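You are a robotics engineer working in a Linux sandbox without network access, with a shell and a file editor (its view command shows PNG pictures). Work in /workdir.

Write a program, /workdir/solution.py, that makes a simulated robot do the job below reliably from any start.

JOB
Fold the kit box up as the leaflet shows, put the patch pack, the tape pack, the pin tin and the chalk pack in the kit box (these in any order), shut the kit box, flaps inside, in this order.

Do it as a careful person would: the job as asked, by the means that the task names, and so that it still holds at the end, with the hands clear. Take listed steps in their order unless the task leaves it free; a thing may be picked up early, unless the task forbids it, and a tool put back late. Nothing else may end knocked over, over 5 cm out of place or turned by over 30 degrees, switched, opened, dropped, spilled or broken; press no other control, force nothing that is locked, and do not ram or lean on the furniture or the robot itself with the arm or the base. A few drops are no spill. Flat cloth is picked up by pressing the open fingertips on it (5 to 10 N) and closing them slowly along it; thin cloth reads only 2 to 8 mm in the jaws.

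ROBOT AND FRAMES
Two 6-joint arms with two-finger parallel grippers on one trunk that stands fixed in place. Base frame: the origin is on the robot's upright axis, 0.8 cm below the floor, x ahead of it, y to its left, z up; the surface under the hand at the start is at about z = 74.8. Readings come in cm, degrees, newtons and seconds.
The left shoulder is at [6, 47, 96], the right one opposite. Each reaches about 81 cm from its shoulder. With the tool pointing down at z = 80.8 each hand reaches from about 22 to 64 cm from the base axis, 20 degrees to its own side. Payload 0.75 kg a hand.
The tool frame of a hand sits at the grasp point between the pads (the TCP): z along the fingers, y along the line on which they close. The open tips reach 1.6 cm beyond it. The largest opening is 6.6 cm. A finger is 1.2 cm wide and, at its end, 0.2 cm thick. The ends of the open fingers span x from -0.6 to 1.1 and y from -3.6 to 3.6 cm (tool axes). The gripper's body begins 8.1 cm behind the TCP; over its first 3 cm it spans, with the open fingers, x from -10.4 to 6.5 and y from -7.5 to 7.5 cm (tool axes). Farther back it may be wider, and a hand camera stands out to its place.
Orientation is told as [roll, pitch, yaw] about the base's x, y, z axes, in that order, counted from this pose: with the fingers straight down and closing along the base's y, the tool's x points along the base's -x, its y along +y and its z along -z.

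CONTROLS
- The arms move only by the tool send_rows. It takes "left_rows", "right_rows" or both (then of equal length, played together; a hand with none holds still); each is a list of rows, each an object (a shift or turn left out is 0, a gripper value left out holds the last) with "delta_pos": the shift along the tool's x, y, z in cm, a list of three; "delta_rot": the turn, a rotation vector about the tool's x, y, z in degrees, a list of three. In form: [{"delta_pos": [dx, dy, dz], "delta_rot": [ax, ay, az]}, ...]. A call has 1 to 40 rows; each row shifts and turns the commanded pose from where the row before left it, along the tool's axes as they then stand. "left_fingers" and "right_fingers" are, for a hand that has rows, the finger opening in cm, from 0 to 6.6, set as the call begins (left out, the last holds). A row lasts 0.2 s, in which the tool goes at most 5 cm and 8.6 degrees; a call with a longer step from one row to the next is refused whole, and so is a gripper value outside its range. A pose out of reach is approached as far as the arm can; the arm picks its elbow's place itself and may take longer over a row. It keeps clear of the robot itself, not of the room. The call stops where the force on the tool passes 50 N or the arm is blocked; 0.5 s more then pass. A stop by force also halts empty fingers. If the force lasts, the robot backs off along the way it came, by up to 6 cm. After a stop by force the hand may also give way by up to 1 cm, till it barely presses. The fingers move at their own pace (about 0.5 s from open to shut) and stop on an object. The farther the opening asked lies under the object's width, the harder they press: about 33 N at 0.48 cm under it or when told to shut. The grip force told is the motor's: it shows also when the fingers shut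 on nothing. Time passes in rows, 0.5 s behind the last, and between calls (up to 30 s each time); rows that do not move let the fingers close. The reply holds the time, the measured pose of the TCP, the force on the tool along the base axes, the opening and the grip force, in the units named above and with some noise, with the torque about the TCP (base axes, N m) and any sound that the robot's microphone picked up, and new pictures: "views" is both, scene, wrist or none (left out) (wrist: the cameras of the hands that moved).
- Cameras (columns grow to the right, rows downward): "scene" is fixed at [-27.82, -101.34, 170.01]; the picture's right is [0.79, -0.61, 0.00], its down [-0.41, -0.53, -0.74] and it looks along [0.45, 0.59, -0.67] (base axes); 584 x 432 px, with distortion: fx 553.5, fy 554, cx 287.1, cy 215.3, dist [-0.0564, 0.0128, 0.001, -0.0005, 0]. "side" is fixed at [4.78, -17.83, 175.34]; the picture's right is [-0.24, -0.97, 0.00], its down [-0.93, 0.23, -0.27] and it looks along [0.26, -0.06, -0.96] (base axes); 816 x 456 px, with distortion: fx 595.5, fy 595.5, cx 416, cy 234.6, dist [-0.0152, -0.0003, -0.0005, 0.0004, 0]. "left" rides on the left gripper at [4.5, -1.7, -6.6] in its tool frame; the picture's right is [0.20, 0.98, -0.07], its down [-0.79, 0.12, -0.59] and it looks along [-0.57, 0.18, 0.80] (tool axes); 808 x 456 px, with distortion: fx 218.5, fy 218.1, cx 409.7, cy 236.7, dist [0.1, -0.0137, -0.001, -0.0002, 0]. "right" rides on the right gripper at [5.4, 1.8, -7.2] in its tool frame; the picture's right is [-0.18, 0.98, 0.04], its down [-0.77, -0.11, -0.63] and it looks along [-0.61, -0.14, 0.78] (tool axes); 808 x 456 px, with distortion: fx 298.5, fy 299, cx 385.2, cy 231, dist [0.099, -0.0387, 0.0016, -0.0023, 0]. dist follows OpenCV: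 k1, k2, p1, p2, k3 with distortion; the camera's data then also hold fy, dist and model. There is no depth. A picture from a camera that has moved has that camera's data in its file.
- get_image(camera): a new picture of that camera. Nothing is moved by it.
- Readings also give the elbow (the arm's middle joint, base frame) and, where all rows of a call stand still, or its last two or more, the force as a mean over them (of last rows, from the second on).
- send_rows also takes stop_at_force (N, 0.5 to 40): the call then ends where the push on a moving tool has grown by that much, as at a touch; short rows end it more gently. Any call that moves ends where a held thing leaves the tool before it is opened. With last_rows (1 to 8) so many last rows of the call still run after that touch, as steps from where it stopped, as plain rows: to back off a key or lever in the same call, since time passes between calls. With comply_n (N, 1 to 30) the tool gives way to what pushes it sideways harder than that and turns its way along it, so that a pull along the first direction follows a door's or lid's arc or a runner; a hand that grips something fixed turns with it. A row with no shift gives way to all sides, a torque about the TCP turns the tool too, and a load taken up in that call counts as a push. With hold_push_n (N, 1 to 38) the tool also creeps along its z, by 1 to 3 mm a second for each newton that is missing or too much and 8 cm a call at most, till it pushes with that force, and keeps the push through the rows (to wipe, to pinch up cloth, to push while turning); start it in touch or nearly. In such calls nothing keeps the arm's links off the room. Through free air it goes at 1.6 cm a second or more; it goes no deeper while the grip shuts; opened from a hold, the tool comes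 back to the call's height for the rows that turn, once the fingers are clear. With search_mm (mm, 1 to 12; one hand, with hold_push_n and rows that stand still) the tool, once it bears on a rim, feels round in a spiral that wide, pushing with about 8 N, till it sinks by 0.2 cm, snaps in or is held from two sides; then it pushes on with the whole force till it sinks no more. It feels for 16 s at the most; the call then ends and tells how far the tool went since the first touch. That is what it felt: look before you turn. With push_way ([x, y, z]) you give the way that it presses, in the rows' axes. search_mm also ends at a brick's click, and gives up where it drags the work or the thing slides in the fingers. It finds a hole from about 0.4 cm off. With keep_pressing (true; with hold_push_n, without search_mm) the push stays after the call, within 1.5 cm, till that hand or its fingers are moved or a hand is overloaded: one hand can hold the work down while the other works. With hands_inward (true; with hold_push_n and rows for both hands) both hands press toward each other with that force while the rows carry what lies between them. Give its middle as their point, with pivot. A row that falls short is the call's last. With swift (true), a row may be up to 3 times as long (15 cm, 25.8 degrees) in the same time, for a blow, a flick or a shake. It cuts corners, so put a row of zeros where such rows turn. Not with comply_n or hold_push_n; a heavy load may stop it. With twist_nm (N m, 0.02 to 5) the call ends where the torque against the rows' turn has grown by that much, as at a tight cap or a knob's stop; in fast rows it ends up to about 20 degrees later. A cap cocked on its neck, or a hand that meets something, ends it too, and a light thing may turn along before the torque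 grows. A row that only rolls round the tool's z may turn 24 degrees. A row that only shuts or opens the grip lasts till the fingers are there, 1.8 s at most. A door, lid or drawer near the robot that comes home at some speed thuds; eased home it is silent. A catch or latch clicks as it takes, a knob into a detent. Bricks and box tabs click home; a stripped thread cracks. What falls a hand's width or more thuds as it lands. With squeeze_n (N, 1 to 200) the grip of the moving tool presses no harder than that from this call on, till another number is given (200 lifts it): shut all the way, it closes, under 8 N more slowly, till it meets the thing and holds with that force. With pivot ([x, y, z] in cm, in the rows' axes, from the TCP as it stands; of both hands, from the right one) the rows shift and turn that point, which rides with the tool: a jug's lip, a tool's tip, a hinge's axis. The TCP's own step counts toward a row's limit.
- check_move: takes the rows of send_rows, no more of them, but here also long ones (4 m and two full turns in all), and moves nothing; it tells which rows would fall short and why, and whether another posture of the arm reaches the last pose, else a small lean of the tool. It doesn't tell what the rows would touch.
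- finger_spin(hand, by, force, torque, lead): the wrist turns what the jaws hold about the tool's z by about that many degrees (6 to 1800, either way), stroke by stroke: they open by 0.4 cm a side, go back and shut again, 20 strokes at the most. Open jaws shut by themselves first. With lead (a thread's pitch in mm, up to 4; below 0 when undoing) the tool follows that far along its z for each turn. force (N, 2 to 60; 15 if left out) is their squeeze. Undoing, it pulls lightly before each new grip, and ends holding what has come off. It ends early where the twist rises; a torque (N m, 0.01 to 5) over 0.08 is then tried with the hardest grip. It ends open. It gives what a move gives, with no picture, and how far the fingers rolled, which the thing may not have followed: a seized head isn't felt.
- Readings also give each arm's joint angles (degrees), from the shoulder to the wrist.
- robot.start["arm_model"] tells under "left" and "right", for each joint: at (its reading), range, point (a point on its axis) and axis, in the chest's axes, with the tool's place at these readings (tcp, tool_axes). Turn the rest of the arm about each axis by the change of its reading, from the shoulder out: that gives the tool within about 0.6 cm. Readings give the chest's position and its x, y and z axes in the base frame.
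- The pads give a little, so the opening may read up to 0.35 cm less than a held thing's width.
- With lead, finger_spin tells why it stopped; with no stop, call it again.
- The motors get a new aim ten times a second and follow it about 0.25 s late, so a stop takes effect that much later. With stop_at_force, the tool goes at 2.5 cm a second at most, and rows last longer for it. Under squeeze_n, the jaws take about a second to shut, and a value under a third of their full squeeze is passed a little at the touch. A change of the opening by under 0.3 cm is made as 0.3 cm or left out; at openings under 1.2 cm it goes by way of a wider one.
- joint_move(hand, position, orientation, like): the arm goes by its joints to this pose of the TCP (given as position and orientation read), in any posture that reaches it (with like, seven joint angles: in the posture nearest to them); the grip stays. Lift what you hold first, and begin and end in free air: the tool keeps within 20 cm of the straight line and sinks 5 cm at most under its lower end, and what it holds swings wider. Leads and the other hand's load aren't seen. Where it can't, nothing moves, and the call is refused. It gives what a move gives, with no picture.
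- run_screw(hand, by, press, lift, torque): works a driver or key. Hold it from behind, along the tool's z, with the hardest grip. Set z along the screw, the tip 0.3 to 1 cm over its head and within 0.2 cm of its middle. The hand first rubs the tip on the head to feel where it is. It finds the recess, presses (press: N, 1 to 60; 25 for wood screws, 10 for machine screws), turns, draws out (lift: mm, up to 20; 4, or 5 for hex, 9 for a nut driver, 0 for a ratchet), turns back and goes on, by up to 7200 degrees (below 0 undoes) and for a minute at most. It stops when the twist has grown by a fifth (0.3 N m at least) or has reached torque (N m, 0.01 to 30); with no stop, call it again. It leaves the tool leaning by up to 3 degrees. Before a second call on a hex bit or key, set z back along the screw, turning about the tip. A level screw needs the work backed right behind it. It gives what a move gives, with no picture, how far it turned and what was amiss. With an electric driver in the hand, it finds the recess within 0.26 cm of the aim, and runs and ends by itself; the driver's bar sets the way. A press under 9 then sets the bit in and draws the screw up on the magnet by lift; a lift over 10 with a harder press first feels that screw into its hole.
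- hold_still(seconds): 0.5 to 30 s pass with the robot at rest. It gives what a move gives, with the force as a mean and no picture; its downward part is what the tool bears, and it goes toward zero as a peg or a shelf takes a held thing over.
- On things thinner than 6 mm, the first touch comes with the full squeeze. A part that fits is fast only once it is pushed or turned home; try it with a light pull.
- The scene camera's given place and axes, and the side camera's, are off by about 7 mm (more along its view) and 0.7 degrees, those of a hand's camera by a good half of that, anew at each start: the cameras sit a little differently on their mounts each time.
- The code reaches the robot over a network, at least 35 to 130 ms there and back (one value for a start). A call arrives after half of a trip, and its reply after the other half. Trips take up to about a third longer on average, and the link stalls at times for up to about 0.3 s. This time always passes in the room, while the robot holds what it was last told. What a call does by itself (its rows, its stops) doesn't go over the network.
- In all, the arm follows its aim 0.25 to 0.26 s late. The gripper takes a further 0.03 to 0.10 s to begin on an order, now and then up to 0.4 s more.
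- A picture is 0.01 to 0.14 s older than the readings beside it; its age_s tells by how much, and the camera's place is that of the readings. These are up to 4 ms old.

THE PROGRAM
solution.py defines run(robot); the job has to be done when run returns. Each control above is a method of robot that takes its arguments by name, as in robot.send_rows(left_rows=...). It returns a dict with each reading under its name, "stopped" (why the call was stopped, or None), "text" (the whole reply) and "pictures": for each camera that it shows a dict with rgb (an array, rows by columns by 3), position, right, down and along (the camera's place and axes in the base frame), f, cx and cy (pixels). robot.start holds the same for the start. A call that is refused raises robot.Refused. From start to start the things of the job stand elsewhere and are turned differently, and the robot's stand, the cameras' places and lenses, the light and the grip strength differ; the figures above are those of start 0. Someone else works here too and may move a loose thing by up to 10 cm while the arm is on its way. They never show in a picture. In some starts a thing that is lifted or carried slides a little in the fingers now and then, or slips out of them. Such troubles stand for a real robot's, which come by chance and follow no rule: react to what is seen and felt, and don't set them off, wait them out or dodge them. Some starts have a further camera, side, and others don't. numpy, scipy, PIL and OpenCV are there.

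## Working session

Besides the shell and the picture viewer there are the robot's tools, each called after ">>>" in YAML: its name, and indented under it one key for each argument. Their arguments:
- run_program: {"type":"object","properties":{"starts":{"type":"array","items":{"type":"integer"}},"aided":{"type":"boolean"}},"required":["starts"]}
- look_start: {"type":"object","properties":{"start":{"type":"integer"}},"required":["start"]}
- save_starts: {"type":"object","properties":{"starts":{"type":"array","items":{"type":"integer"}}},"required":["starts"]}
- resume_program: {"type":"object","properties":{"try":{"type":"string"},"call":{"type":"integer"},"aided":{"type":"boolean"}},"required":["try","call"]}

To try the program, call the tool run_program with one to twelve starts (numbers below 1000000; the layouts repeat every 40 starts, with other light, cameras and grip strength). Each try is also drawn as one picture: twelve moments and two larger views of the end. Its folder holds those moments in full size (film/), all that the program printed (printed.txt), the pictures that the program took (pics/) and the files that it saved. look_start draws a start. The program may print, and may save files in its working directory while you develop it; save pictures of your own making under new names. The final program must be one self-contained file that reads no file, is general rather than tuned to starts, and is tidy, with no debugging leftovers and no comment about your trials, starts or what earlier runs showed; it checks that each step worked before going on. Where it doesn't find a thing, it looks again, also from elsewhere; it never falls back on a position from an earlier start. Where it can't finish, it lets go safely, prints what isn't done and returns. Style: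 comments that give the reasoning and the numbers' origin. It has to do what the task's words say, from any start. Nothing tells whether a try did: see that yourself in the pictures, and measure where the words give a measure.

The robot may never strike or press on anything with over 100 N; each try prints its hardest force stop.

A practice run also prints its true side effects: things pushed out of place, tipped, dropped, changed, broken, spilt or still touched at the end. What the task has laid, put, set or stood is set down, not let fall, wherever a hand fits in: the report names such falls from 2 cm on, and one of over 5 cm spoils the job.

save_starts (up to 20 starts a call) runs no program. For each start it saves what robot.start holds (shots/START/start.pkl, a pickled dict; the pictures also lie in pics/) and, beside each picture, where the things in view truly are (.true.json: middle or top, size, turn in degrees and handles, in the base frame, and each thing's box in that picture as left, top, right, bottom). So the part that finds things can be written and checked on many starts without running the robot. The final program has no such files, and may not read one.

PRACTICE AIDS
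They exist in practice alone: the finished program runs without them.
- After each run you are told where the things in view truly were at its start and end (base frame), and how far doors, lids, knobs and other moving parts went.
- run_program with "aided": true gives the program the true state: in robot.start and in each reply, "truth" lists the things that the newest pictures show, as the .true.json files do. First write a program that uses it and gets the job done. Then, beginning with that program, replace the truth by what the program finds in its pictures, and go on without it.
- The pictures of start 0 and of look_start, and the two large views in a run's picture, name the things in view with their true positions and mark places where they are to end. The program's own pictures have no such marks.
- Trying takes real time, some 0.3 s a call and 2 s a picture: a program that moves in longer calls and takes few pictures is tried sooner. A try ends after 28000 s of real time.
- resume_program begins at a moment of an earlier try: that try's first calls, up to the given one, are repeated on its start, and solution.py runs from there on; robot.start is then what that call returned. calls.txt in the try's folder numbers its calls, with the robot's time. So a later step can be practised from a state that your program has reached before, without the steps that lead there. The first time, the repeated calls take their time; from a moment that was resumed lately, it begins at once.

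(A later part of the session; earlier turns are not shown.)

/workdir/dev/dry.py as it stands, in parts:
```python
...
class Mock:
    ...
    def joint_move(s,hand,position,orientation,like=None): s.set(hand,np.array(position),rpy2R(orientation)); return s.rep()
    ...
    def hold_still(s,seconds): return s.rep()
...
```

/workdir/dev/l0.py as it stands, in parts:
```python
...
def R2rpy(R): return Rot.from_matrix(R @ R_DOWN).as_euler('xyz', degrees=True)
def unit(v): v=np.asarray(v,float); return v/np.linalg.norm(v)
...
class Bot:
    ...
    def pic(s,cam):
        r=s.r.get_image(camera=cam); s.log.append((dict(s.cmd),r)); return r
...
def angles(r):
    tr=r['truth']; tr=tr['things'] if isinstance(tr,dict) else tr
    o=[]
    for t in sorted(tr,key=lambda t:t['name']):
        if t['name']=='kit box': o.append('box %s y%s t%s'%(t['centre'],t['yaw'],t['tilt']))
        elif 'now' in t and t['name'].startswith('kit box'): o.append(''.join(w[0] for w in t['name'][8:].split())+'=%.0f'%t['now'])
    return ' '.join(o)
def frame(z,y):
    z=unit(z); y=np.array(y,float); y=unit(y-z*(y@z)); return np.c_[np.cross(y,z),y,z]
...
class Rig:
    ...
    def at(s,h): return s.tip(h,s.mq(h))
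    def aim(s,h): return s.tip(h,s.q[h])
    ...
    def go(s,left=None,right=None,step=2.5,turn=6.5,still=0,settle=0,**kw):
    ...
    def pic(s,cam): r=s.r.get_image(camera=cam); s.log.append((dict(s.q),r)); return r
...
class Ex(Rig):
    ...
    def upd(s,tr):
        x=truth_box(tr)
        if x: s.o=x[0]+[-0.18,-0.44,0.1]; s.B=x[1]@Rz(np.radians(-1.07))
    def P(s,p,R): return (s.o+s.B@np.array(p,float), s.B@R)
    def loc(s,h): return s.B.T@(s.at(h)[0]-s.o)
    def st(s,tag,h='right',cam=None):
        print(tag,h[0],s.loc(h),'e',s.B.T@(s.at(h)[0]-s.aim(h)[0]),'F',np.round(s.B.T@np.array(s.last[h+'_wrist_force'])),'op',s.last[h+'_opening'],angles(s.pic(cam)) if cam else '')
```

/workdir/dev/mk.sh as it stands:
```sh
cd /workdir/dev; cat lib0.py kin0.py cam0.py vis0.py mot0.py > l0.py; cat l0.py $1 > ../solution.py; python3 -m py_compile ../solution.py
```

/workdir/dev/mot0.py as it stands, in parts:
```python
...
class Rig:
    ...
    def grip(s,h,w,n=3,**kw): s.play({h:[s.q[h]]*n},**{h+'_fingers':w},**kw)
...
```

>>> run_program:
  starts: [21]
  aided: true

```text
start 21: the program ran to its end; ended at 72 s after 37 calls; force stops 0; side effects: kit box is still touched; picture: runs/009_start21/film.png
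truly, at the start (base frame, cm): kit box middle [38.5, -10.6, 73.6], turned 170.0 degrees; patch pack middle [35.7, 28.8, 74.5], turned 119.0 degrees; kit box inside top [38.5, -10.7, 73.7], turned 170.0 degrees; tape pack middle [48.7, 17.7, 74.3], turned -111.0 degrees; pin tin middle [60.0, 18.8, 74.4], turned 78.0 degrees; chalk pack middle [56.2, 28.8, 74.4], turned -41.0 degrees; kit box right side middle [27.4, -8.5, 73.6], turned to -0.0 degrees (shut 90.0, open 0.0); kit box front wall middle [40.5, 0.1, 73.6], turned to -0.0 degrees (shut 90.0, open 0.0); kit box right front ear middle [29.4, 2.0, 73.6], turned to -0.0 degrees (shut 90.0, open 0.0); kit box wall top middle [41.0, 3.0, 73.6], turned to -0.0 degrees (shut 90.0, open 0.0); kit box inner wall middle [41.6, 5.9, 73.6], turned to -0.0 degrees (shut 90.0, open 0.0); kit box back wall middle [36.6, -21.2, 73.6], turned to -0.0 degrees (shut 90.0, open 0.0); kit box right back ear middle [25.5, -19.1, 73.6], turned to 0.0 degrees (shut 90.0, open 0.0); kit box left side middle [49.7, -12.6, 73.6], turned to -0.0 degrees (shut 90.0, open 0.0); side wall middle [50.2, 37.9, 79.5], turned -90.0 degrees; kit box left front ear middle [51.6, -2.0, 73.6], turned to -0.0 degrees (shut 90.0, open 0.0)
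truly, at the end (base frame, cm): kit box middle [38.4, -10.7, 73.6], turned 169.0 degrees; patch pack middle [35.7, 28.8, 74.5], turned 119.0 degrees; kit box inside top [38.4, -10.9, 73.7], turned 169.0 degrees; tape pack middle [48.7, 17.7, 74.3], turned -111.0 degrees; pin tin middle [60.0, 18.8, 74.4], turned 78.0 degrees; chalk pack middle [56.2, 28.8, 74.4], turned -41.0 degrees; kit box left side middle [49.5, -13.0, 73.6], turned to -0.0 degrees (shut 90.0, open 0.0); kit box front wall middle [40.6, -0.1, 73.6], turned to 0.0 degrees (shut 90.0, open 0.0); kit box wall top middle [41.1, 2.8, 73.6], turned to -0.0 degrees (shut 90.0, open 0.0); kit box left back ear middle [47.4, -23.5, 73.6], turned to 0.0 degrees (shut 90.0, open 0.0); kit box right front ear middle [29.5, 2.0, 73.6], turned to 0.0 degrees (shut 90.0, open 0.0); kit box right side middle [27.3, -8.5, 73.6], turned to 0.0 degrees (shut 90.0, open 0.0); kit box inner wall middle [41.7, 5.7, 73.6], turned to -0.0 degrees (shut 90.0, open 0.0); kit box left front ear middle [51.6, -2.4, 73.6], turned to 0.0 degrees (shut 90.0, open 0.0); kit box back wall middle [36.3, -21.4, 73.6], turned to 0.0 degrees (shut 90.0, open 0.0); kit box right back ear middle [25.2, -19.1, 73.6], turned to 0.0 degrees (shut 90.0, open 0.0)
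truly, parts that move: kit box right side turns from 90 (shut) to 0 (open) degrees: -0 at the start, -0 to -0 on the way, 0 at the end; kit box front wall turns from 90 (shut) to 0 (open) degrees: -0 at the start, -0 to -0 on the way, 0 at the end; kit box right front ear turns from 90 (shut) to 0 (open) degrees: -0 at the start, -0 to -0 on the way, 0 at the end; kit box wall top turns from 90 (shut) to 0 (open) degrees: -0 at the start, -0 to -0 on the way, -0 at the end; kit box inner wall turns from 90 (shut) to 0 (open) degrees: -0 at the start, -0 to -0 on the way, -0 at the end; kit box back wall turns from 90 (shut) to 0 (open) degrees: -0 at the start, -0 to -0 on the way, 0 at the end; kit box right back ear turns from 90 (shut) to 0 (open) degrees: 0 at the start, 0 to 0 on the way, 0 at the end; kit box left side turns from 90 (shut) to 0 (open) degrees: -0 at the start, -0 to 7.1 on the way, -0 at the end
hold l [-2.89  4.94  0.79] e [ 0.11 -0.06  0.19] F [-6.  7. 18.] op 0.0 
touch r [15.12 -3.24 -0.19] e [-0.08 -0.24 -0.09] F [-5. -5.  5.] op 0.0 
push r [14.14 -3.   -0.03] e [ 0.14 -0.    0.07] F [ 7.  7. -2.] op 0.0 
4N r [14.09 -3.06 -0.12] e [ 0.09 -0.06 -0.02] F [ 9.  4. -2.] op 0.0 box [38.6, -10.6, 73.6] y170.0 t0 bw=0 fw=0 iw=-0 lbe=0 lfe=0 ls=0 rbe=0 rfe=0 rs=0 wt=-0
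arc10 r [13.94 -3.23  0.58] e [ 0.02 -0.23 -0.34] F [ 9.  5. -5.] op 0.0 box [38.5, -10.7, 73.6] y169.0 t0 bw=-0 fw=0 iw=-0 lbe=0 lfe=0 ls=7 rbe=0 rfe=0 rs=0 wt=-0
arc20 r [12.42 -2.2   1.63] e [-1.26  0.8  -0.18] F [ 6.  6. -3.] op 0.0 box [38.4, -10.7, 73.6] y169.0 t0 bw=0 fw=0 iw=-0 lbe=0 lfe=0 ls=0 rbe=0 rfe=0 rs=0 wt=-0
arc35 r [12.13 -2.49  2.79] e [-0.91  0.51 -0.25] F [ 5.  6. -3.] op 0.0 box [38.4, -10.7, 73.6] y169.0 t0 bw=0 fw=0 iw=-0 lbe=0 lfe=0 ls=0 rbe=0 rfe=0 rs=0 wt=-0
arc50 r [11.27 -2.63  3.65] e [-0.84  0.37 -0.41] F [ 6.  7. -3.] op 0.0 box [38.4, -10.7, 73.6] y169.0 t0 bw=0 fw=0 iw=-0 lbe=0 lfe=0 ls=0 rbe=0 rfe=0 rs=0 wt=-0
rel r [15.09 -3.17  3.82] e [-0.11 -0.17 -0.18] F [-5. -5.  1.] op 0.0 box [38.4, -10.7, 73.6] y169.0 t0 bw=0 fw=0 iw=-0 lbe=0 lfe=0 ls=0 rfe=0 rs=0 wt=-0
under r [11.94 -3.11  0.19] e [-0.06 -0.11 -0.11] F [ 6.  6. -3.] op 0.0 box [38.4, -10.7, 73.6] y169.0 t0 bw=0 fw=0 iw=-0 lbe=0 lfe=0 ls=-0 rbe=0 rfe=0 rs=0 wt=-0
fold r [ 8.99 -3.06  3.93] e [-0.01 -0.06 -0.07] F [ 6.  4. -2.] op 0.0 box [38.4, -10.7, 73.6] y169.0 t0 bw=0 fw=0 iw=-0 lbe=0 lfe=0 ls=-0 rbe=0 rfe=0 rs=0 wt=-0
rel r [13.94 -3.12  2.83] e [-0.06 -0.12 -0.17] F [-5. -2.  1.] op 0.0 box [38.4, -10.7, 73.6] y169.0 t0 bw=0 fw=0 iw=-0 lbe=0 lfe=0 ls=-0 rbe=0 rfe=0 rs=0 wt=-0
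fold r [ 7.05 -3.15  3.58] e [ 0.05 -0.15 -0.02] F [ 4.  4. -2.] op 0.0 box [38.4, -10.7, 73.6] y169.0 t0 bw=0 fw=0 iw=-0 lbe=0 lfe=0 ls=-0 rbe=0 rfe=0 rs=0 wt=-0
rel r [13.82 -3.19  2.84] e [-0.18 -0.19 -0.16] F [-4. -4.  0.] op 0.0 box [38.4, -10.7, 73.6] y169.0 t0 bw=0 fw=0 iw=-0 lbe=0 lfe=0 ls=-0 rbe=0 rfe=0 rs=0 wt=-0
fold r [ 5.02 -3.16  1.93] e [ 0.02 -0.16 -0.07] F [ 3.  4. -3.] op 0.0 box [38.4, -10.7, 73.6] y169.0 t0 bw=0 fw=0 iw=-0 lbe=0 lfe=0 ls=-0 rbe=0 rfe=0 rs=0 wt=-0
rel r [13.79 -3.26  2.83] e [-0.21 -0.26 -0.17] F [-3. -3.  1.] op 0.0 box [38.4, -10.7, 73.6] y169.0 t0 bw=0 fw=0 iw=-0 lbe=0 lfe=0 ls=-0 rbe=0 rfe=0 rs=0 wt=-0
wait r [13.79 -3.26  2.83] e [-0.21 -0.26 -0.17] F [-3. -3.  1.] op 0.0 box [38.4, -10.7, 73.6] y169.0 t0 bw=0 fw=0 iw=-0 lbe=0 lfe=0 ls=-0 rbe=0 rfe=0 rs=0 wt=-0
```

```bash
cd /workdir/dev; cat > e7.py <<'EOF'
def run(robot):
    b=Ex(robot); P=b.P; st=b.st
    RR=frame([0,0.0,-1],[-1,1,0])
    b.go(right=P([0,-4,10],RR),right_fingers=0); b.go(right=P([0,-4,0.4],RR),step=0.7)
    b.F['right']=np.array([0,0,-25.]); b.go(right=P([0,-4,0.2],RR)); st('hold')
    for tilt,op in ((20,2),(35,2),(48,2),(48,0),(62,6.6)):
        t=np.radians(tilt); RL=frame([0,-np.sin(t),-np.cos(t)],[0,1,0]); d=-RL[:,1]*(op/2+0.15)
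        Q=lambda y,z:P(np.array([0,y,z])+d,RL)
        b.go(left=Q(20.5,3),left_fingers=op); b.go(left=Q(20.2,0.1),step=0.5)
        b.F['left']=b.B@[0,0,-5]; b.go(left=Q(19.3,0.1),step=0.3); out=[b.loc('left')-d]
        for f in (4,9):
            b.F['left']=b.B@[0,-f,-5]; b.go(left=Q(19.0-f*0.05,0.1),step=0.3,still=1); out.append(b.loc('left')-d)
        print(tilt,op,*out,b.last['left_wrist_force'],angles(b.pic('left'))[:60])
        b.F['left']=b.B@[0,-5,0]; b.go(left=Q(19.0,1.5),step=0.4); print('   lift',b.loc('left')-d,b.last['left_wrist_force'],angles(b.pic('left'))[:60])
        b.F['left']*=0; b.go(left=Q(21.5,2),step=0.5)
EOF
sh mk.sh e7.py; python3 dry.py 21
```

```text
dry ok 50 calls 55 s
```

>>> run_program:
  starts: [21]
  aided: true

```text
start 21: the program ran to its end; ended at 57 s after 50 calls; force stops 0; side effects: kit box is still touched; picture: runs/010_start21/film.png
truly, at the start (base frame, cm): kit box middle [38.5, -10.6, 73.6], turned 170.0 degrees; patch pack middle [35.7, 28.8, 74.5], turned 119.0 degrees; kit box inside top [38.5, -10.7, 73.7], turned 170.0 degrees; tape pack middle [48.7, 17.7, 74.3], turned -111.0 degrees; pin tin middle [60.0, 18.8, 74.4], turned 78.0 degrees; chalk pack middle [56.2, 28.8, 74.4], turned -41.0 degrees; kit box right side middle [27.4, -8.5, 73.6], turned to -0.0 degrees (shut 90.0, open 0.0); kit box front wall middle [40.5, 0.1, 73.6], turned to -0.0 degrees (shut 90.0, open 0.0); kit box right front ear middle [29.4, 2.0, 73.6], turned to -0.0 degrees (shut 90.0, open 0.0); kit box wall top middle [41.0, 3.0, 73.6], turned to -0.0 degrees (shut 90.0, open 0.0); kit box inner wall middle [41.6, 5.9, 73.6], turned to -0.0 degrees (shut 90.0, open 0.0); kit box back wall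 middle [36.6, -21.2, 73.6], turned to -0.0 degrees (shut 90.0, open 0.0); kit box right back ear middle [25.5, -19.1, 73.6], turned to 0.0 degrees (shut 90.0, open 0.0); kit box left side middle [49.7, -12.6, 73.6], turned to -0.0 degrees (shut 90.0, open 0.0); side wall middle [50.2, 37.9, 79.5], turned -90.0 degrees; kit box left front ear middle [51.6, -2.0, 73.6], turned to -0.0 degrees (shut 90.0, open 0.0)
truly, at the end (base frame, cm): kit box middle [38.5, -10.7, 73.6], turned 170.0 degrees; patch pack middle [35.7, 28.8, 74.5], turned 119.0 degrees; kit box inside top [38.5, -10.9, 73.7], turned 170.0 degrees; tape pack middle [49.0, 17.6, 74.3], turned -107.0 degrees; pin tin middle [60.0, 18.8, 74.4], turned 78.0 degrees; chalk pack middle [56.2, 28.8, 74.4], turned -41.0 degrees; kit box back wall middle [36.6, -21.3, 73.6], turned to 0.0 degrees (shut 90.0, open 0.0); kit box inner wall middle [41.5, 5.8, 73.7], turned to 1.0 degrees (shut 90.0, open 0.0); kit box wall top middle [41.0, 2.9, 73.6], turned to 0.8 degrees (shut 90.0, open 0.0); kit box front wall middle [40.4, 0.0, 73.6], turned to -0.0 degrees (shut 90.0, open 0.0); kit box right side middle [27.4, -8.7, 73.6], turned to 0.0 degrees (shut 90.0, open 0.0); kit box left side middle [49.7, -12.7, 73.6], turned to 0.0 degrees (shut 90.0, open 0.0); kit box right back ear middle [25.5, -19.3, 73.6], turned to 0.0 degrees (shut 90.0, open 0.0); kit box left back ear middle [47.8, -23.3, 73.6], turned to 0.0 degrees (shut 90.0, open 0.0); kit box right front ear middle [29.3, 1.9, 73.6], turned to 0.0 degrees (shut 90.0, open 0.0); kit box left front ear middle [51.6, -2.1, 73.6], turned to 0.0 degrees (shut 90.0, open 0.0)
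truly, parts that move: kit box right side turns from 90 (shut) to 0 (open) degrees: -0 at the start, -0 to -0 on the way, 0 at the end; kit box front wall turns from 90 (shut) to 0 (open) degrees: -0 at the start, -0 to 8.4 on the way, -0 at the end; kit box right front ear turns from 90 (shut) to 0 (open) degrees: -0 at the start, -0 to -0 on the way, 0 at the end; kit box wall top turns from 90 (shut) to 0 (open) degrees: -0 at the start, -0 to 3.7 on the way, 0.8 at the end; kit box inner wall turns from 90 (shut) to 0 (open) degrees: -0 at the start, -0 to 3 on the way, 1 at the end; kit box back wall turns from 90 (shut) to 0 (open) degrees: -0 at the start, -0 to -0 on the way, 0 at the end; kit box right back ear turns from 90 (shut) to 0 (open) degrees: 0 at the start, 0 to 0 on the way, 0 at the end; kit box left side turns from 90 (shut) to 0 (open) degrees: -0 at the start, -0 to -0 on the way, 0 at the end
hold r [-0.12 -4.05  0.17] e [-0.12 -0.05 -0.03] F [-0.  0. 21.] op 0.0 
20 2 [ 0.07 20.22 -0.05] [ 0.19 20.15  0.02] [ 0.06 19.18  0.01] [-0.9, 13.8, 8.2] box [38.5, -10.6, 73.6] y170.0 t0 bw=0 fw=0 iw=-0 lbe=0 lfe=
   lift [-0.01 19.09  1.42] [6.1, -0.8, -2.9] box [38.5, -10.6, 73.6] y170.0 t0 bw=0 fw=5 iw=2 lbe=0 lfe=0
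35 2 [ 0.04 20.24 -0.06] [ 0.07 20.18 -0.05] [ 0.15 19.19 -0.03] [-3.7, 15.2, 12.5] box [38.5, -10.6, 73.6] y170.0 t0 bw=0 fw=0 iw=1 lbe=0 lfe=0
   lift [ 0.09 19.02  1.54] [5.6, -1.4, -4.1] box [38.5, -10.6, 73.6] y170.0 t0 bw=0 fw=6 iw=3 lbe=0 lfe=0
48 2 [ 0.06 20.27 -0.07] [ 0.11 20.26 -0.04] [ 0.47 19.71  0.03] [-7.2, 20.3, 16.6] box [38.5, -10.6, 73.6] y170.0 t0 bw=0 fw=-0 iw=1 lbe=0 lfe=
   lift [ 0.05 19.01  1.49] [5.5, 0.8, -3.6] box [38.5, -10.7, 73.6] y170.0 t0 bw=0 fw=6 iw=3 lbe=0 lfe=0
48 0 [ 0.08 20.17 -0.07] [ 0.36 19.88 -0.05] [ 0.28 19.25 -0.14] [-3.3, 15.1, 9.3] box [38.5, -10.7, 73.6] y170.0 t0 bw=0 fw=0 iw=1 lbe=0 lfe=0
   lift [-1.03 17.5   1.66] [3.6, -2.6, -3.9] box [38.5, -10.7, 73.6] y170.0 t0 bw=0 fw=0 iw=1 lbe=0 lfe=0
62 6.6 [ 0.26 20.1  -0.02] [ 0.37 20.07 -0.07] [ 0.18 18.6   0.  ] [-0.3, 11.2, 8.1] box [38.5, -10.7, 73.6] y170.0 t0 bw=0 fw=1 iw=1 lbe=0 lfe=0
   lift [-0.85 17.72  1.45] [4.4, -2.9, -5.1] box [38.5, -10.7, 73.6] y170.0 t0 bw=0 fw=8 iw=3 lbe=0 lfe=0
```

```bash
cd /workdir/dev; cat > e8.py <<'EOF'
def run(robot):
    b=Ex(robot); P=b.P; st=b.st
    def A(cam='side'): return ' '.join(w for w in angles(b.pic(cam)).split() if not w.endswith(('=0','=-0')))
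    RR=frame([0,0.35,-1],[-1,0,0])
    b.go(right=P([0,-4,10],RR),right_fingers=0); b.go(right=P([0,-4,0.6],RR),step=0.7)
    b.F['right']=np.array([0,0,-22.]); b.go(right=P([0,-4,0.4],RR)); st('hold')
    def Q(y,z,tilt,op=6.6):
        t=np.radians(tilt); RL=frame([0,-np.sin(t),-np.cos(t)],[0,1,0]); return P(np.array([0,y,z])-RL[:,1]*(op/2+0.15),RL)
    b.go(left=Q(20.5,3,55)); b.go(left=Q(20.0,0.0,55),step=0.5)
    b.F['left']=b.B@[0,-6,-2]; b.go(left=Q(17.5,0.0,55),step=0.3); print(b.loc('left'),b.aim('left')[0]-b.at('left')[0],A('left'))
    b.F['left']*=0; b.go(left=Q(16.5,1.5,55),step=0.3); print(A())
    for a in (30,60,90,120,150):
        arc=lambda a:Q(8.16+8.5*np.cos(np.radians(a)),8.5*np.sin(np.radians(a)),max(55-max(a-25,0),-3))
        path=[arc(x) for x in range(10,a+1,10)]
        b.go(left=path,step=1,still=3); print(a,np.round(b.B.T@b.last['left_wrist_force']),A())
        b.go(left=path[::-1],step=1); b.go(left=Q(16.5,0.3,55),step=0.5); print('   back',A())
EOF
sh mk.sh e8.py; python3 dry.py 21
```

```text
Traceback (most recent call last):
  File "/workdir/dev/dry.py", line 32, in <module>
    with contextlib.redirect_stdout(io.StringIO()): f(m)
                                                    ~^^^
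  File "../solution.py", line 205, in run
    b.go(left=path,step=1,still=3); print(a,np.round(b.B.T@b.last['left_wrist_force']),A())
    ~~~~^^^^^^^^^^^^^^^^^^^^^^^^^^
  File "../solution.py", line 150, in go
    for i in range(1,n+1): Q[h].append(s.solve(h,slerp(g[k-1],g[k],i/n),Q[h][-1]))
                                       ~~~~~~~^^^^^^^^^^^^^^^^^^^^^^^^^^^^^^^^^^^
  File "../solution.py", line 142, in solve
    if q is None: raise RuntimeError('reach %s %s'%(h,pose[0]))
                  ^^^^^^^^^^^^^^^^^^^^^^^^^^^^^^^^^^^^^^^^^^^^^
RuntimeError: reach left [39.51 -4.97 81.87]
```

```bash
cd /workdir/dev; sed -i 's/max(55-max(a-25,0),-3))/max(55-max(a-25,0),30),0)/; s/b.go(left=path,step=1,still=3)/b.go(left=path,step=1,still=3)/; s/b.go(left=Q(16.5,1.5,55),step=0.3); print(A())/b.go(left=Q(16.5,1.5,55),step=0.3); print(A()); b.grip("left",0)/; s/Q(16.5,0.3,55)/Q(16.5,0.3,55,0)/; s/\[0,-4,/[0,-7,/g; s/(30,60,90,120,150)/(30,60,90,120,140)/' e8.py; sh mk.sh e8.py; python3 dry.py 21
```

```text
dry ok 37 calls 67 s
```

>>> run_program:
  starts: [21]
  aided: true

```text
start 21: the program ran to its end; ended at 70 s after 37 calls; force stops 0; side effects: kit box is still touched; kit box inner is still touched; picture: runs/011_start21/film.png
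truly, at the start (base frame, cm): kit box middle [38.5, -10.6, 73.6], turned 170.0 degrees; patch pack middle [35.7, 28.8, 74.5], turned 119.0 degrees; kit box inside top [38.5, -10.7, 73.7], turned 170.0 degrees; tape pack middle [48.7, 17.7, 74.3], turned -111.0 degrees; pin tin middle [60.0, 18.8, 74.4], turned 78.0 degrees; chalk pack middle [56.2, 28.8, 74.4], turned -41.0 degrees; kit box right side middle [27.4, -8.5, 73.6], turned to -0.0 degrees (shut 90.0, open 0.0); kit box front wall middle [40.5, 0.1, 73.6], turned to -0.0 degrees (shut 90.0, open 0.0); kit box right front ear middle [29.4, 2.0, 73.6], turned to -0.0 degrees (shut 90.0, open 0.0); kit box wall top middle [41.0, 3.0, 73.6], turned to -0.0 degrees (shut 90.0, open 0.0); kit box inner wall middle [41.6, 5.9, 73.6], turned to -0.0 degrees (shut 90.0, open 0.0); kit box back wall middle [36.6, -21.2, 73.6], turned to -0.0 degrees (shut 90.0, open 0.0); kit box right back ear middle [25.5, -19.1, 73.6], turned to 0.0 degrees (shut 90.0, open 0.0); kit box left side middle [49.7, -12.6, 73.6], turned to -0.0 degrees (shut 90.0, open 0.0); side wall middle [50.2, 37.9, 79.5], turned -90.0 degrees; kit box left front ear middle [51.6, -2.0, 73.6], turned to -0.0 degrees (shut 90.0, open 0.0)
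truly, at the end (base frame, cm): kit box middle [39.2, -10.8, 73.6], turned 168.0 degrees; patch pack middle [35.7, 28.8, 74.5], turned 119.0 degrees; kit box inside top [39.2, -11.0, 73.8], turned 168.0 degrees; tape pack middle [48.8, 17.7, 74.3], turned -109.0 degrees; pin tin middle [60.0, 18.8, 74.4], turned 78.0 degrees; chalk pack middle [56.2, 28.8, 74.4], turned -41.0 degrees; kit box inner wall middle [42.7, 5.5, 74.3], turned to 6.2 degrees (shut 90.0, open 0.0); kit box back wall middle [36.9, -21.4, 73.6], turned to 0.0 degrees (shut 90.0, open 0.0); kit box wall top middle [42.1, 2.7, 73.6], turned to 7.7 degrees (shut 90.0, open 0.0); kit box front wall middle [41.5, -0.2, 73.6], turned to -0.0 degrees (shut 90.0, open 0.0); kit box right back ear middle [25.9, -18.9, 73.6], turned to 0.2 degrees (shut 90.0, open 0.0); kit box left back ear middle [48.0, -23.7, 73.6], turned to 0.2 degrees (shut 90.0, open 0.0); kit box right front ear middle [30.4, 2.1, 73.6], turned to 0.0 degrees (shut 90.0, open 0.0); kit box lid middle [34.8, -31.4, 73.6], turned to -0.0 degrees (shut 90.0, open 0.0); kit box right side middle [28.1, -8.4, 73.6], turned to 0.0 degrees (shut 90.0, open 0.0); kit box left side middle [50.3, -13.2, 73.6], turned to 0.0 degrees (shut 90.0, open 0.0)
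truly, parts that move: kit box right side turns from 90 (shut) to 0 (open) degrees: -0 at the start, -0 to -0 on the way, 0 at the end; kit box front wall turns from 90 (shut) to 0 (open) degrees: -0 at the start, -0.7 to 4.1 on the way, -0 at the end; kit box right front ear turns from 90 (shut) to 0 (open) degrees: -0 at the start, -0 to -0 on the way, 0 at the end; kit box wall top turns from 90 (shut) to 0 (open) degrees: -0 at the start, -0 to 29.6 on the way, 7.7 at the end; kit box inner wall turns from 90 (shut) to 0 (open) degrees: -0 at the start, -0 to 25.4 on the way, 6.2 at the end; kit box back wall turns from 90 (shut) to 0 (open) degrees: -0 at the start, -0 to 0.2 on the way, 0 at the end; kit box right back ear turns from 90 (shut) to 0 (open) degrees: 0 at the start, 0 to 0.2 on the way, 0.2 at the end; kit box left side turns from 90 (shut) to 0 (open) degrees: -0 at the start, -0 to -0 on the way, 0 at the end
hold r [-0.15 -7.18  0.43] e [-0.15 -0.18  0.03] F [-5. -6. 24.] op 0.0 
[ 0.97 17.2   2.84] [-1.27 -1.46 -0.01] box [38.8, -10.7, 73.6] y169.0 t0
box [38.9, -10.7, 73.6] y169.0 t0 fw=1 iw=2 wt=2
30 [ 2.  5. -1.] box [39.1, -10.9, 73.6] y168.0 t0 fw=4 iw=20 wt=24
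   back box [39.2, -11.0, 73.6] y168.0 t0 fw=-1 iw=4 wt=4
60 [-5.  4.  1.] box [39.1, -10.9, 73.6] y168.0 t0 iw=8 wt=10
   back box [39.2, -10.9, 73.6] y168.0 t0 iw=6 wt=7
90 [-5.  4.  2.] box [39.2, -10.9, 73.6] y168.0 t0 iw=6 wt=8
   back box [39.2, -10.9, 73.6] y168.0 t0 iw=6 wt=7
120 [-5.  5.  1.] box [39.2, -10.8, 73.6] y168.0 t0 iw=6 wt=8
   back box [39.2, -10.8, 73.6] y168.0 t0 iw=6 wt=8
140 [-6.  5.  1.] box [39.2, -10.8, 73.6] y168.0 t0 iw=6 wt=8
   back box [39.2, -10.8, 73.6] y168.0 t0 iw=6 wt=8
```

```bash
cd /workdir/dev
cat >> mot0.py <<'EOF'
    def A(s,cam='side'): return ' '.join(w for w in angles(s.pic(cam)).split() if not w.endswith(('=0','=-0')))
def cs(a): return np.cos(np.radians(a)),np.sin(np.radians(a))
EOF
cat > e9.py <<'EOF'
def run(robot):
    b=Ex(robot); P=b.P; st=b.st; A=b.A
    RL=frame([0.1,-0.7,-0.7],[1,0,0]); RR=frame([-0.06,0.0,-1],[-1,0,0])
    Q=lambda x,z,R=RR,op=3:P(np.array([x,-3,z])+R[:,1]*op/2,R)
    b.go(left=P([2,6,10],RL),right=Q(15,10),left_fingers=0,right_fingers=6.6)
    Q=lambda x,z,R=RR,op=6.6:P(np.array([x,-3,z])+R[:,1]*op/2,R)
    b.go(left=P([2,6,1.2],RL),right=Q(14.6,1),step=1)
    b.go(left=P([2,6,0.8],RL),step=0.3); b.F['left']=np.array([0,0,-20.]); b.go(left=P([2,6,0.7],RL)); st('hold','left')
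    b.go(right=Q(14.5,-0.15),step=0.3); st('touch')
    b.F['right']=b.B@[-7,0,-1]; b.go(right=Q(13.95,-0.15),step=0.2); st('push')
    def arc(a): c,s=cs(a); return Q(8.65+5.3*c,5.3*s-0.15)
    for a in [10,20,35,50,70]:
        c,s=cs(a-5); b.F['right']=b.B@[-7*c*c,0,-3*s*c]
        b.go(right=arc(a),step=0.2); print(a,b.loc('right')+[3.3,0,0],np.round(b.B.T@b.last['right_wrist_force']),A('right'))
    b.F['right']*=0
    b.go(right=Q(11,3.5),step=0.5); print('slide',A('right'))
    b.go(right=Q(15,1.5),step=0.5); print('rel',A('right'))
    b.go(right=[Q(11,3),Q(8.8,3)],step=0.5); print('90',np.round(b.B.T@b.last['right_wrist_force']),A('right'))
    b.go(right=[Q(11,3),Q(15,1.5)],step=0.5); print('rel',A('right'))
    for x,z in ((7.2,3),(6,1.8),(5.5,0.8)):
        b.go(right=[Q(11,3),Q(8.8,3.3),Q(7.2,3),Q(x,z)],step=0.5); print('over',np.round(b.B.T@b.last['right_wrist_force']),A('right'))
        b.go(right=[Q(7.2,3),Q(8.8,3.3),Q(11,3),Q(15,2.5)],step=0.5); print('rel',A('right'))
    robot.hold_still(seconds=30); print('wait',A('right'))
EOF
sh mk.sh e9.py; python3 dry.py 21
```

```text
dry ok 40 calls 60 s
```

>>> run_program:
  starts: [21]
  aided: true

```text
start 21: the program ran to its end; ended at 94 s after 40 calls; force stops 0; side effects: kit box is still touched; picture: runs/012_start21/film.png
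truly, at the start (base frame, cm): kit box middle [38.5, -10.6, 73.6], turned 170.0 degrees; patch pack middle [35.7, 28.8, 74.5], turned 119.0 degrees; kit box inside top [38.5, -10.7, 73.7], turned 170.0 degrees; tape pack middle [48.7, 17.7, 74.3], turned -111.0 degrees; pin tin middle [60.0, 18.8, 74.4], turned 78.0 degrees; chalk pack middle [56.2, 28.8, 74.4], turned -41.0 degrees; kit box right side middle [27.4, -8.5, 73.6], turned to -0.0 degrees (shut 90.0, open 0.0); kit box front wall middle [40.5, 0.1, 73.6], turned to -0.0 degrees (shut 90.0, open 0.0); kit box right front ear middle [29.4, 2.0, 73.6], turned to -0.0 degrees (shut 90.0, open 0.0); kit box wall top middle [41.0, 3.0, 73.6], turned to -0.0 degrees (shut 90.0, open 0.0); kit box inner wall middle [41.6, 5.9, 73.6], turned to -0.0 degrees (shut 90.0, open 0.0); kit box back wall middle [36.6, -21.2, 73.6], turned to -0.0 degrees (shut 90.0, open 0.0); kit box right back ear middle [25.5, -19.1, 73.6], turned to 0.0 degrees (shut 90.0, open 0.0); kit box left side middle [49.7, -12.6, 73.6], turned to -0.0 degrees (shut 90.0, open 0.0); side wall middle [50.2, 37.9, 79.5], turned -90.0 degrees; kit box left front ear middle [51.6, -2.0, 73.6], turned to -0.0 degrees (shut 90.0, open 0.0)
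truly, at the end (base frame, cm): kit box middle [38.3, -10.5, 73.6], turned 168.0 degrees; patch pack middle [35.7, 28.8, 74.5], turned 119.0 degrees; kit box inside top [38.2, -10.7, 73.8], turned 168.0 degrees; tape pack middle [48.7, 17.7, 74.3], turned -111.0 degrees; pin tin middle [60.0, 18.8, 74.4], turned 78.0 degrees; chalk pack middle [56.2, 28.8, 74.4], turned -41.0 degrees; kit box front wall middle [40.6, 0.1, 73.6], turned to 0.4 degrees (shut 90.0, open 0.0); kit box left side middle [49.3, -12.9, 73.8], turned to 5.1 degrees (shut 90.0, open 0.0); kit box wall top middle [41.2, 3.0, 73.6], turned to -0.0 degrees (shut 90.0, open 0.0); kit box left front ear middle [51.6, -2.4, 73.8], turned to -0.0 degrees (shut 90.0, open 0.0); kit box left back ear middle [47.0, -23.4, 73.8], turned to -0.0 degrees (shut 90.0, open 0.0); kit box inner wall middle [41.9, 5.9, 73.7], turned to -0.0 degrees (shut 90.0, open 0.0); kit box right front ear middle [29.5, 2.4, 73.6], turned to 0.4 degrees (shut 90.0, open 0.0); kit box back wall middle [35.9, -21.1, 73.6], turned to 0.0 degrees (shut 90.0, open 0.0); kit box right side middle [27.2, -8.1, 73.6], turned to 0.0 degrees (shut 90.0, open 0.0); kit box left lid wing middle [43.6, -33.6, 73.6], turned to 0.0 degrees (shut 90.0, open 0.0)
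truly, parts that move: kit box right side turns from 90 (shut) to 0 (open) degrees: -0 at the start, -0 to -0 on the way, 0 at the end; kit box front wall turns from 90 (shut) to 0 (open) degrees: -0 at the start, -0 to 0.4 on the way, 0.4 at the end; kit box right front ear turns from 90 (shut) to 0 (open) degrees: -0 at the start, -0 to 0.4 on the way, 0.4 at the end; kit box wall top turns from 90 (shut) to 0 (open) degrees: -0 at the start, -0 to -0 on the way, -0 at the end; kit box inner wall turns from 90 (shut) to 0 (open) degrees: -0 at the start, -0 to -0 on the way, -0 at the end; kit box back wall turns from 90 (shut) to 0 (open) degrees: -0 at the start, -0.1 to 0.1 on the way, 0 at the end; kit box right back ear turns from 90 (shut) to 0 (open) degrees: 0 at the start, 0 to 0.3 on the way, 0.2 at the end; kit box left side turns from 90 (shut) to 0 (open) degrees: -0 at the start, -0 to 13 on the way, 5.1 at the end
hold l [2.13 5.98 0.93] e [ 0.13 -0.02  0.23] F [-7.  6. 21.] op 0.0 
touch r [11.24 -3.08  0.07] e [ 0.03 -0.08  0.02] F [-1. -3.  4.] op 6.59 
push r [10.65 -2.81  0.08] e [-0.01  0.19  0.03] F [12.  4. -3.] op 6.59 
10 [13.71 -3.05  0.7 ] [10.  3. -4.] box [38.4, -10.6, 73.6] y168.0 t0 ls=6
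20 [13.48 -3.23  1.31] [10.  4. -6.] box [38.3, -10.7, 73.6] y168.0 t0 ls=13
35 [11.32 -1.94  2.79] [ 4.  5. -3.] box [38.2, -10.7, 73.6] y167.0 t0 ls=5
50 [11.11 -2.52  3.87] [ 4.  5. -2.] box [38.2, -10.7, 73.6] y167.0 t0 ls=5
70 [10.23 -2.92  4.88] [ 4.  5. -1.] box [38.2, -10.7, 73.6] y167.0 t0 ls=5
slide box [38.2, -10.7, 73.6] y167.0 t0 ls=5
rel box [38.2, -10.7, 73.6] y167.0 t0 ls=5
90 [ 4.  5. -3.] box [38.2, -10.7, 73.6] y167.0 t0 ls=5
rel box [38.2, -10.7, 73.6] y167.0 t0 ls=5
over [ 5.  4. -3.] box [38.2, -10.7, 73.6] y167.0 t0 ls=5
rel box [38.2, -10.7, 73.6] y167.0 t0 ls=5
over [ 2. -3. -0.] box [38.2, -10.7, 73.6] y167.0 t0 ls=5
rel box [38.2, -10.7, 73.6] y167.0 t0 ls=5
over [ 1. -0.  2.] box [38.2, -10.7, 73.6] y167.0 t0 ls=5
rel box [38.3, -10.5, 73.6] y168.0 t0 ls=5
wait box [38.3, -10.5, 73.6] y168.0 t0 ls=5
```

```bash
cd /workdir/dev; cat >> mot0.py <<'EOF'
def pinchlift(b,h,hinge,out,W,amax,sq=12,N=18,d=0.8,flip=1,lean=0,marks=(),cam=None):
    """one finger on the base d inside the crease, the other on the panel's edge"""
    hinge=np.array(hinge,float); out=np.array(out,float); up=np.array([0,0,1.]); A=hinge-out*d+up*0.25; al=np.cross(up,out)
    def Q(Bp):
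        u=unit(Bp-A); z=np.cross(al,u); z=z*cs(lean)[0]+al*cs(lean)[1]; return b.P((A+Bp)/2-np.cross(al,u)*0.6*abs(cs(lean)[1]),frame(z,u*flip))
    def E(a): c,s=cs(a); return hinge+out*(W*c+0.13*s)+up*(0.15+W*s-0.13*c)
    p,R=Q(hinge+out*(6.6-d)+up*0.02)
    b.go(**{h:(p+up*8,R),h+'_fingers':6.6}); b.go(**{h:(p+up*0.6,R)},step=1.5,settle=2); b.go(**{h:(p,R)},step=0.3)
    b.F[h]=-up*N; b.go(**{h:(p,R)}); b.st('press',h)
    b.grip(h,0,n=6,squeeze_n=sq); b.st('squeeze',h)
    a0=0
    for a in list(marks)+[amax]:
        b.go(**{h:[Q(E(x)) for x in np.arange(a0,a+1,2.5)]},step=0.3,turn=3); a0=a; print(a,b.last[h+'_opening'],np.round(b.B.T@b.last[h+'_wrist_force']),b.B.T@(b.at(h)[0]-b.aim(h)[0]),b.A(cam or h))
    b.F[h]*=0
EOF
cat > e10.py <<'EOF'
def run(robot):
    b=Ex(robot); P=b.P; st=b.st; A=b.A
    pinchlift(b,'right',[8.65,-2,0],[1,0,0],5.3,55,flip=-1,marks=(10,20,35))
    b.grip('right',6.6); print('rel',A('right'))
    p,R=b.aim('right'); b.go(right=(p+[-2,0,8],R))
    RL=frame([0.1,-0.7,-0.7],[1,0,0]); RR=frame([0,0.2,-1],[-1,0,0])
    Q=lambda x,z:P([x,-3,z],RR)
    b.go(right=Q(14.5,10),right_fingers=0,squeeze_n=200)
    b.go(left=P([1,6,10],RL),left_fingers=0)
    b.go(left=P([1,6,1.2],RL),right=Q(14.5,1),step=1)
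    b.go(left=P([1,6,0.8],RL),step=0.3); b.F['left']=np.array([0,0,-20.]); b.go(left=P([1,6,0.7],RL))
    b.go(right=[Q(12.5,1.5),Q(10.5,3.3),Q(8.8,3.6)],step=0.5); print('90',b.loc('right'),np.round(b.B.T@b.last['right_wrist_force']),A('right'))
    b.go(right=[Q(11,3.6),Q(14,2.5)],step=0.5); print('rel',A('right'))
    for x,z in ((7,3.3),(5.7,2),(5,1)):
        b.go(right=[Q(11,3),Q(8.8,3.6),Q(7,3.3),Q(x,z)],step=0.5); print('over',b.loc('right'),np.round(b.B.T@b.last['right_wrist_force']),A('right'))
        b.go(right=[Q(7.2,3.3),Q(8.8,3.6),Q(11,3.6),Q(14,3)],step=0.5); print('rel',A('right'))
    robot.hold_still(seconds=30); print('wait',A('right'))
EOF
sh mk.sh e10.py; python3 dry.py 21
```

```text
dry ok 43 calls 65 s
```

>>> run_program:
  starts: [21]
  aided: true

```text
start 21: the program ran to its end; ended at 103 s after 42 calls; force stops 0; side effects: kit box is still touched; picture: runs/013_start21/film.png
truly, at the start (base frame, cm): kit box middle [38.5, -10.6, 73.6], turned 170.0 degrees; patch pack middle [35.7, 28.8, 74.5], turned 119.0 degrees; kit box inside top [38.5, -10.7, 73.7], turned 170.0 degrees; tape pack middle [48.7, 17.7, 74.3], turned -111.0 degrees; pin tin middle [60.0, 18.8, 74.4], turned 78.0 degrees; chalk pack middle [56.2, 28.8, 74.4], turned -41.0 degrees; kit box right side middle [27.4, -8.5, 73.6], turned to -0.0 degrees (shut 90.0, open 0.0); kit box front wall middle [40.5, 0.1, 73.6], turned to -0.0 degrees (shut 90.0, open 0.0); kit box right front ear middle [29.4, 2.0, 73.6], turned to -0.0 degrees (shut 90.0, open 0.0); kit box wall top middle [41.0, 3.0, 73.6], turned to -0.0 degrees (shut 90.0, open 0.0); kit box inner wall middle [41.6, 5.9, 73.6], turned to -0.0 degrees (shut 90.0, open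 0.0); kit box back wall middle [36.6, -21.2, 73.6], turned to -0.0 degrees (shut 90.0, open 0.0); kit box right back ear middle [25.5, -19.1, 73.6], turned to 0.0 degrees (shut 90.0, open 0.0); kit box left side middle [49.7, -12.6, 73.6], turned to -0.0 degrees (shut 90.0, open 0.0); side wall middle [50.2, 37.9, 79.5], turned -90.0 degrees; kit box left front ear middle [51.6, -2.0, 73.6], turned to -0.0 degrees (shut 90.0, open 0.0)
truly, at the end (base frame, cm): kit box middle [35.9, -9.6, 73.6], turned 169.0 degrees; patch pack middle [35.7, 28.8, 74.5], turned 119.0 degrees; kit box inside top [35.9, -9.8, 73.7], turned 169.0 degrees; tape pack middle [48.7, 17.7, 74.3], turned -111.0 degrees; pin tin middle [60.0, 18.8, 74.4], turned 78.0 degrees; chalk pack middle [56.2, 28.8, 74.4], turned -41.0 degrees; kit box front wall middle [37.9, 1.0, 73.6], turned to 0.1 degrees (shut 90.0, open 0.0); kit box left side middle [47.0, -11.7, 74.0], turned to 8.2 degrees (shut 90.0, open 0.0); kit box wall top middle [38.4, 3.9, 73.6], turned to -0.2 degrees (shut 90.0, open 0.0); kit box left front ear middle [49.0, -1.1, 74.0], turned to -0.3 degrees (shut 90.0, open 0.0); kit box left back ear middle [45.0, -22.3, 74.0], turned to 0.2 degrees (shut 90.0, open 0.0); kit box inner wall middle [39.0, 6.8, 73.6], turned to -0.1 degrees (shut 90.0, open 0.0); kit box right front ear middle [26.8, 3.0, 73.7], turned to 0.7 degrees (shut 90.0, open 0.0); kit box right side middle [24.8, -7.6, 73.6], turned to 1.0 degrees (shut 90.0, open 0.0); kit box back wall middle [33.9, -20.3, 73.6], turned to 0.0 degrees (shut 90.0, open 0.0); leaflet middle [70.9, -11.2, 86.7], turned -92.0 degrees
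truly, parts that move: kit box right side turns from 90 (shut) to 0 (open) degrees: -0 at the start, -0 to 1.1 on the way, 1 at the end; kit box front wall turns from 90 (shut) to 0 (open) degrees: -0 at the start, -0.3 to 0.4 on the way, 0.1 at the end; kit box right front ear turns from 90 (shut) to 0 (open) degrees: -0 at the start, -0 to 0.7 on the way, 0.7 at the end; kit box wall top turns from 90 (shut) to 0 (open) degrees: -0 at the start, -0.2 to -0 on the way, -0.2 at the end; kit box inner wall turns from 90 (shut) to 0 (open) degrees: -0 at the start, -0.1 to -0 on the way, -0.1 at the end; kit box back wall turns from 90 (shut) to 0 (open) degrees: -0 at the start, -0 to 0.4 on the way, 0 at the end; kit box right back ear turns from 90 (shut) to 0 (open) degrees: 0 at the start, 0 to 0 on the way, 0 at the end; kit box left side turns from 90 (shut) to 0 (open) degrees: -0 at the start, -0 to 20.4 on the way, 8.2 at the end
press r [11.03 -2.14 -0.01] e [-0.12 -0.14 -0.14] F [ 1.  1. 20.] op 6.59 
squeeze r [10.92 -2.11  0.04] e [-0.23 -0.11 -0.1 ] F [-1. -2. 20.] op 6.17 
10 6.02 [4. 6. 6.] [-0.09 -0.22 -0.14] box [38.5, -10.6, 73.6] y169.0 t0 ls=10
20 5.91 [3. 3. 8.] [-0.06 -0.22 -0.11] box [38.5, -10.6, 73.6] y169.0 t0 ls=20
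35 3.38 [ 0.  1. -0.] [-0.41 -0.41 -0.49] box [38.3, -10.6, 73.6] y169.0 t0 ls=10
55 0.0 [1. 1. 1.] [-0.54 -0.93 -1.74] box [38.3, -10.6, 73.6] y169.0 t0 ls=10
rel box [37.8, -10.3, 73.8] y169.0 t1 ls=2
90 [ 8.86 -3.04  3.66] [ 4.  3. -4.] box [35.9, -9.6, 73.6] y170.0 t0 ls=8 rfe=1 rs=1
rel box [35.9, -9.6, 73.6] y170.0 t0 ls=8 rfe=1 rs=1
over [ 7.01 -3.06  3.33] [ 4.  5. -2.] box [35.9, -9.6, 73.6] y170.0 t0 ls=8 rfe=1 rs=1
rel box [35.9, -9.6, 73.6] y170.0 t0 ls=8 rfe=1 rs=1
over [ 5.69 -3.07  2.03] [0. 1. 2.] box [35.9, -9.6, 73.6] y170.0 t0 ls=8 rfe=1 rs=1
rel box [35.9, -9.6, 73.6] y170.0 t0 ls=8 rfe=1 rs=1
over [ 4.94 -2.99  1.09] [1. 1. 1.] box [35.9, -9.6, 73.6] y170.0 t0 ls=8 rfe=1 rs=1
rel box [35.9, -9.6, 73.6] y170.0 t0 ls=8 rfe=1 rs=1
wait box [35.9, -9.6, 73.6] y169.0 t0 ls=8 rfe=1 rs=1
```

```bash
cd /workdir/dev
cat > e11.py <<'EOF'
def run(robot):
    b=Ex(robot); P=b.P; st=b.st; A_=b.A; h='right'; up=np.array([0,0,1.])
    def rep(tag): print(tag,b.last[h+'_opening'],np.round(b.B.T@b.last[h+'_wrist_force']),b.B.T@(b.at(h)[0]-b.aim(h)[0]),A_('right'))
    def resync():
        p,R=b.aim(h); b.go(right=(p+up*7,R)); p,R=b.cmd[h]; b.last=robot.joint_move(hand=h,position=p.tolist(),orientation=R2rpy(R).tolist(),like=b.last[h+'_joint angles'])
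    hinge=np.array([8.65,-2,0]); out=np.array([1.,0,0]); al=np.cross(up,out)
    def Q(d,phi,w):
        u=out*cs(phi)[0]+up*cs(phi)[1]; return P(hinge-out*d+up*0.25+u*w/2,frame(np.cross(al,u),-u))
    def push(N): return dict(hold_push_n=N,push_way=(b.aim(h)[1].T@-up).tolist(),keep_pressing=True)
    p,R=Q(0.8,-2,6.6); b.go(right=(p+up*8,R)); b.go(right=(p+up*0.6,R),settle=2); b.go(right=(p,R),step=0.3)
    b.go(right=(p,R),still=4,**push(15)); rep('press')
    b.grip(h,0,n=6,squeeze_n=14,**push(15)); rep('squeeze')
    b.go(right=[Q(0.8,x,6.1) for x in range(0,26,2)],**push(15)); rep(25)
    b.go(right=[Q(0.8,x,6.0) for x in range(26,51,2)],**push(15)); rep(50)
    b.grip(h,6.6); rep('rel')
    p,R=b.aim(h); b.go(right=(p-R[:,2]*2,R)); resync(); b.upd(b.pic('side')['truth'])
    p,R=Q(1.8,0,6.6); b.go(right=(p+up*8,R)); b.go(right=(p+up*0.6,R),settle=2); b.go(right=(p,R),step=0.3)
    b.go(right=(p,R),still=4,**push(15)); rep('press')
    b.grip(h,0,n=6,squeeze_n=10,**push(15)); rep('squeeze')
    for f in (10,20,30,40):
        b.go(right=Q(1.8,f,b.last[h+'_opening']),turn=2,**push(15)); rep(f)
    b.grip(h,6.6); rep('rel')
    resync(); rep('up'); robot.hold_still(seconds=30); rep('wait')
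EOF
sh mk.sh e11.py; python3 dry.py 21
```

```text
dry ok 45 calls 39 s
```

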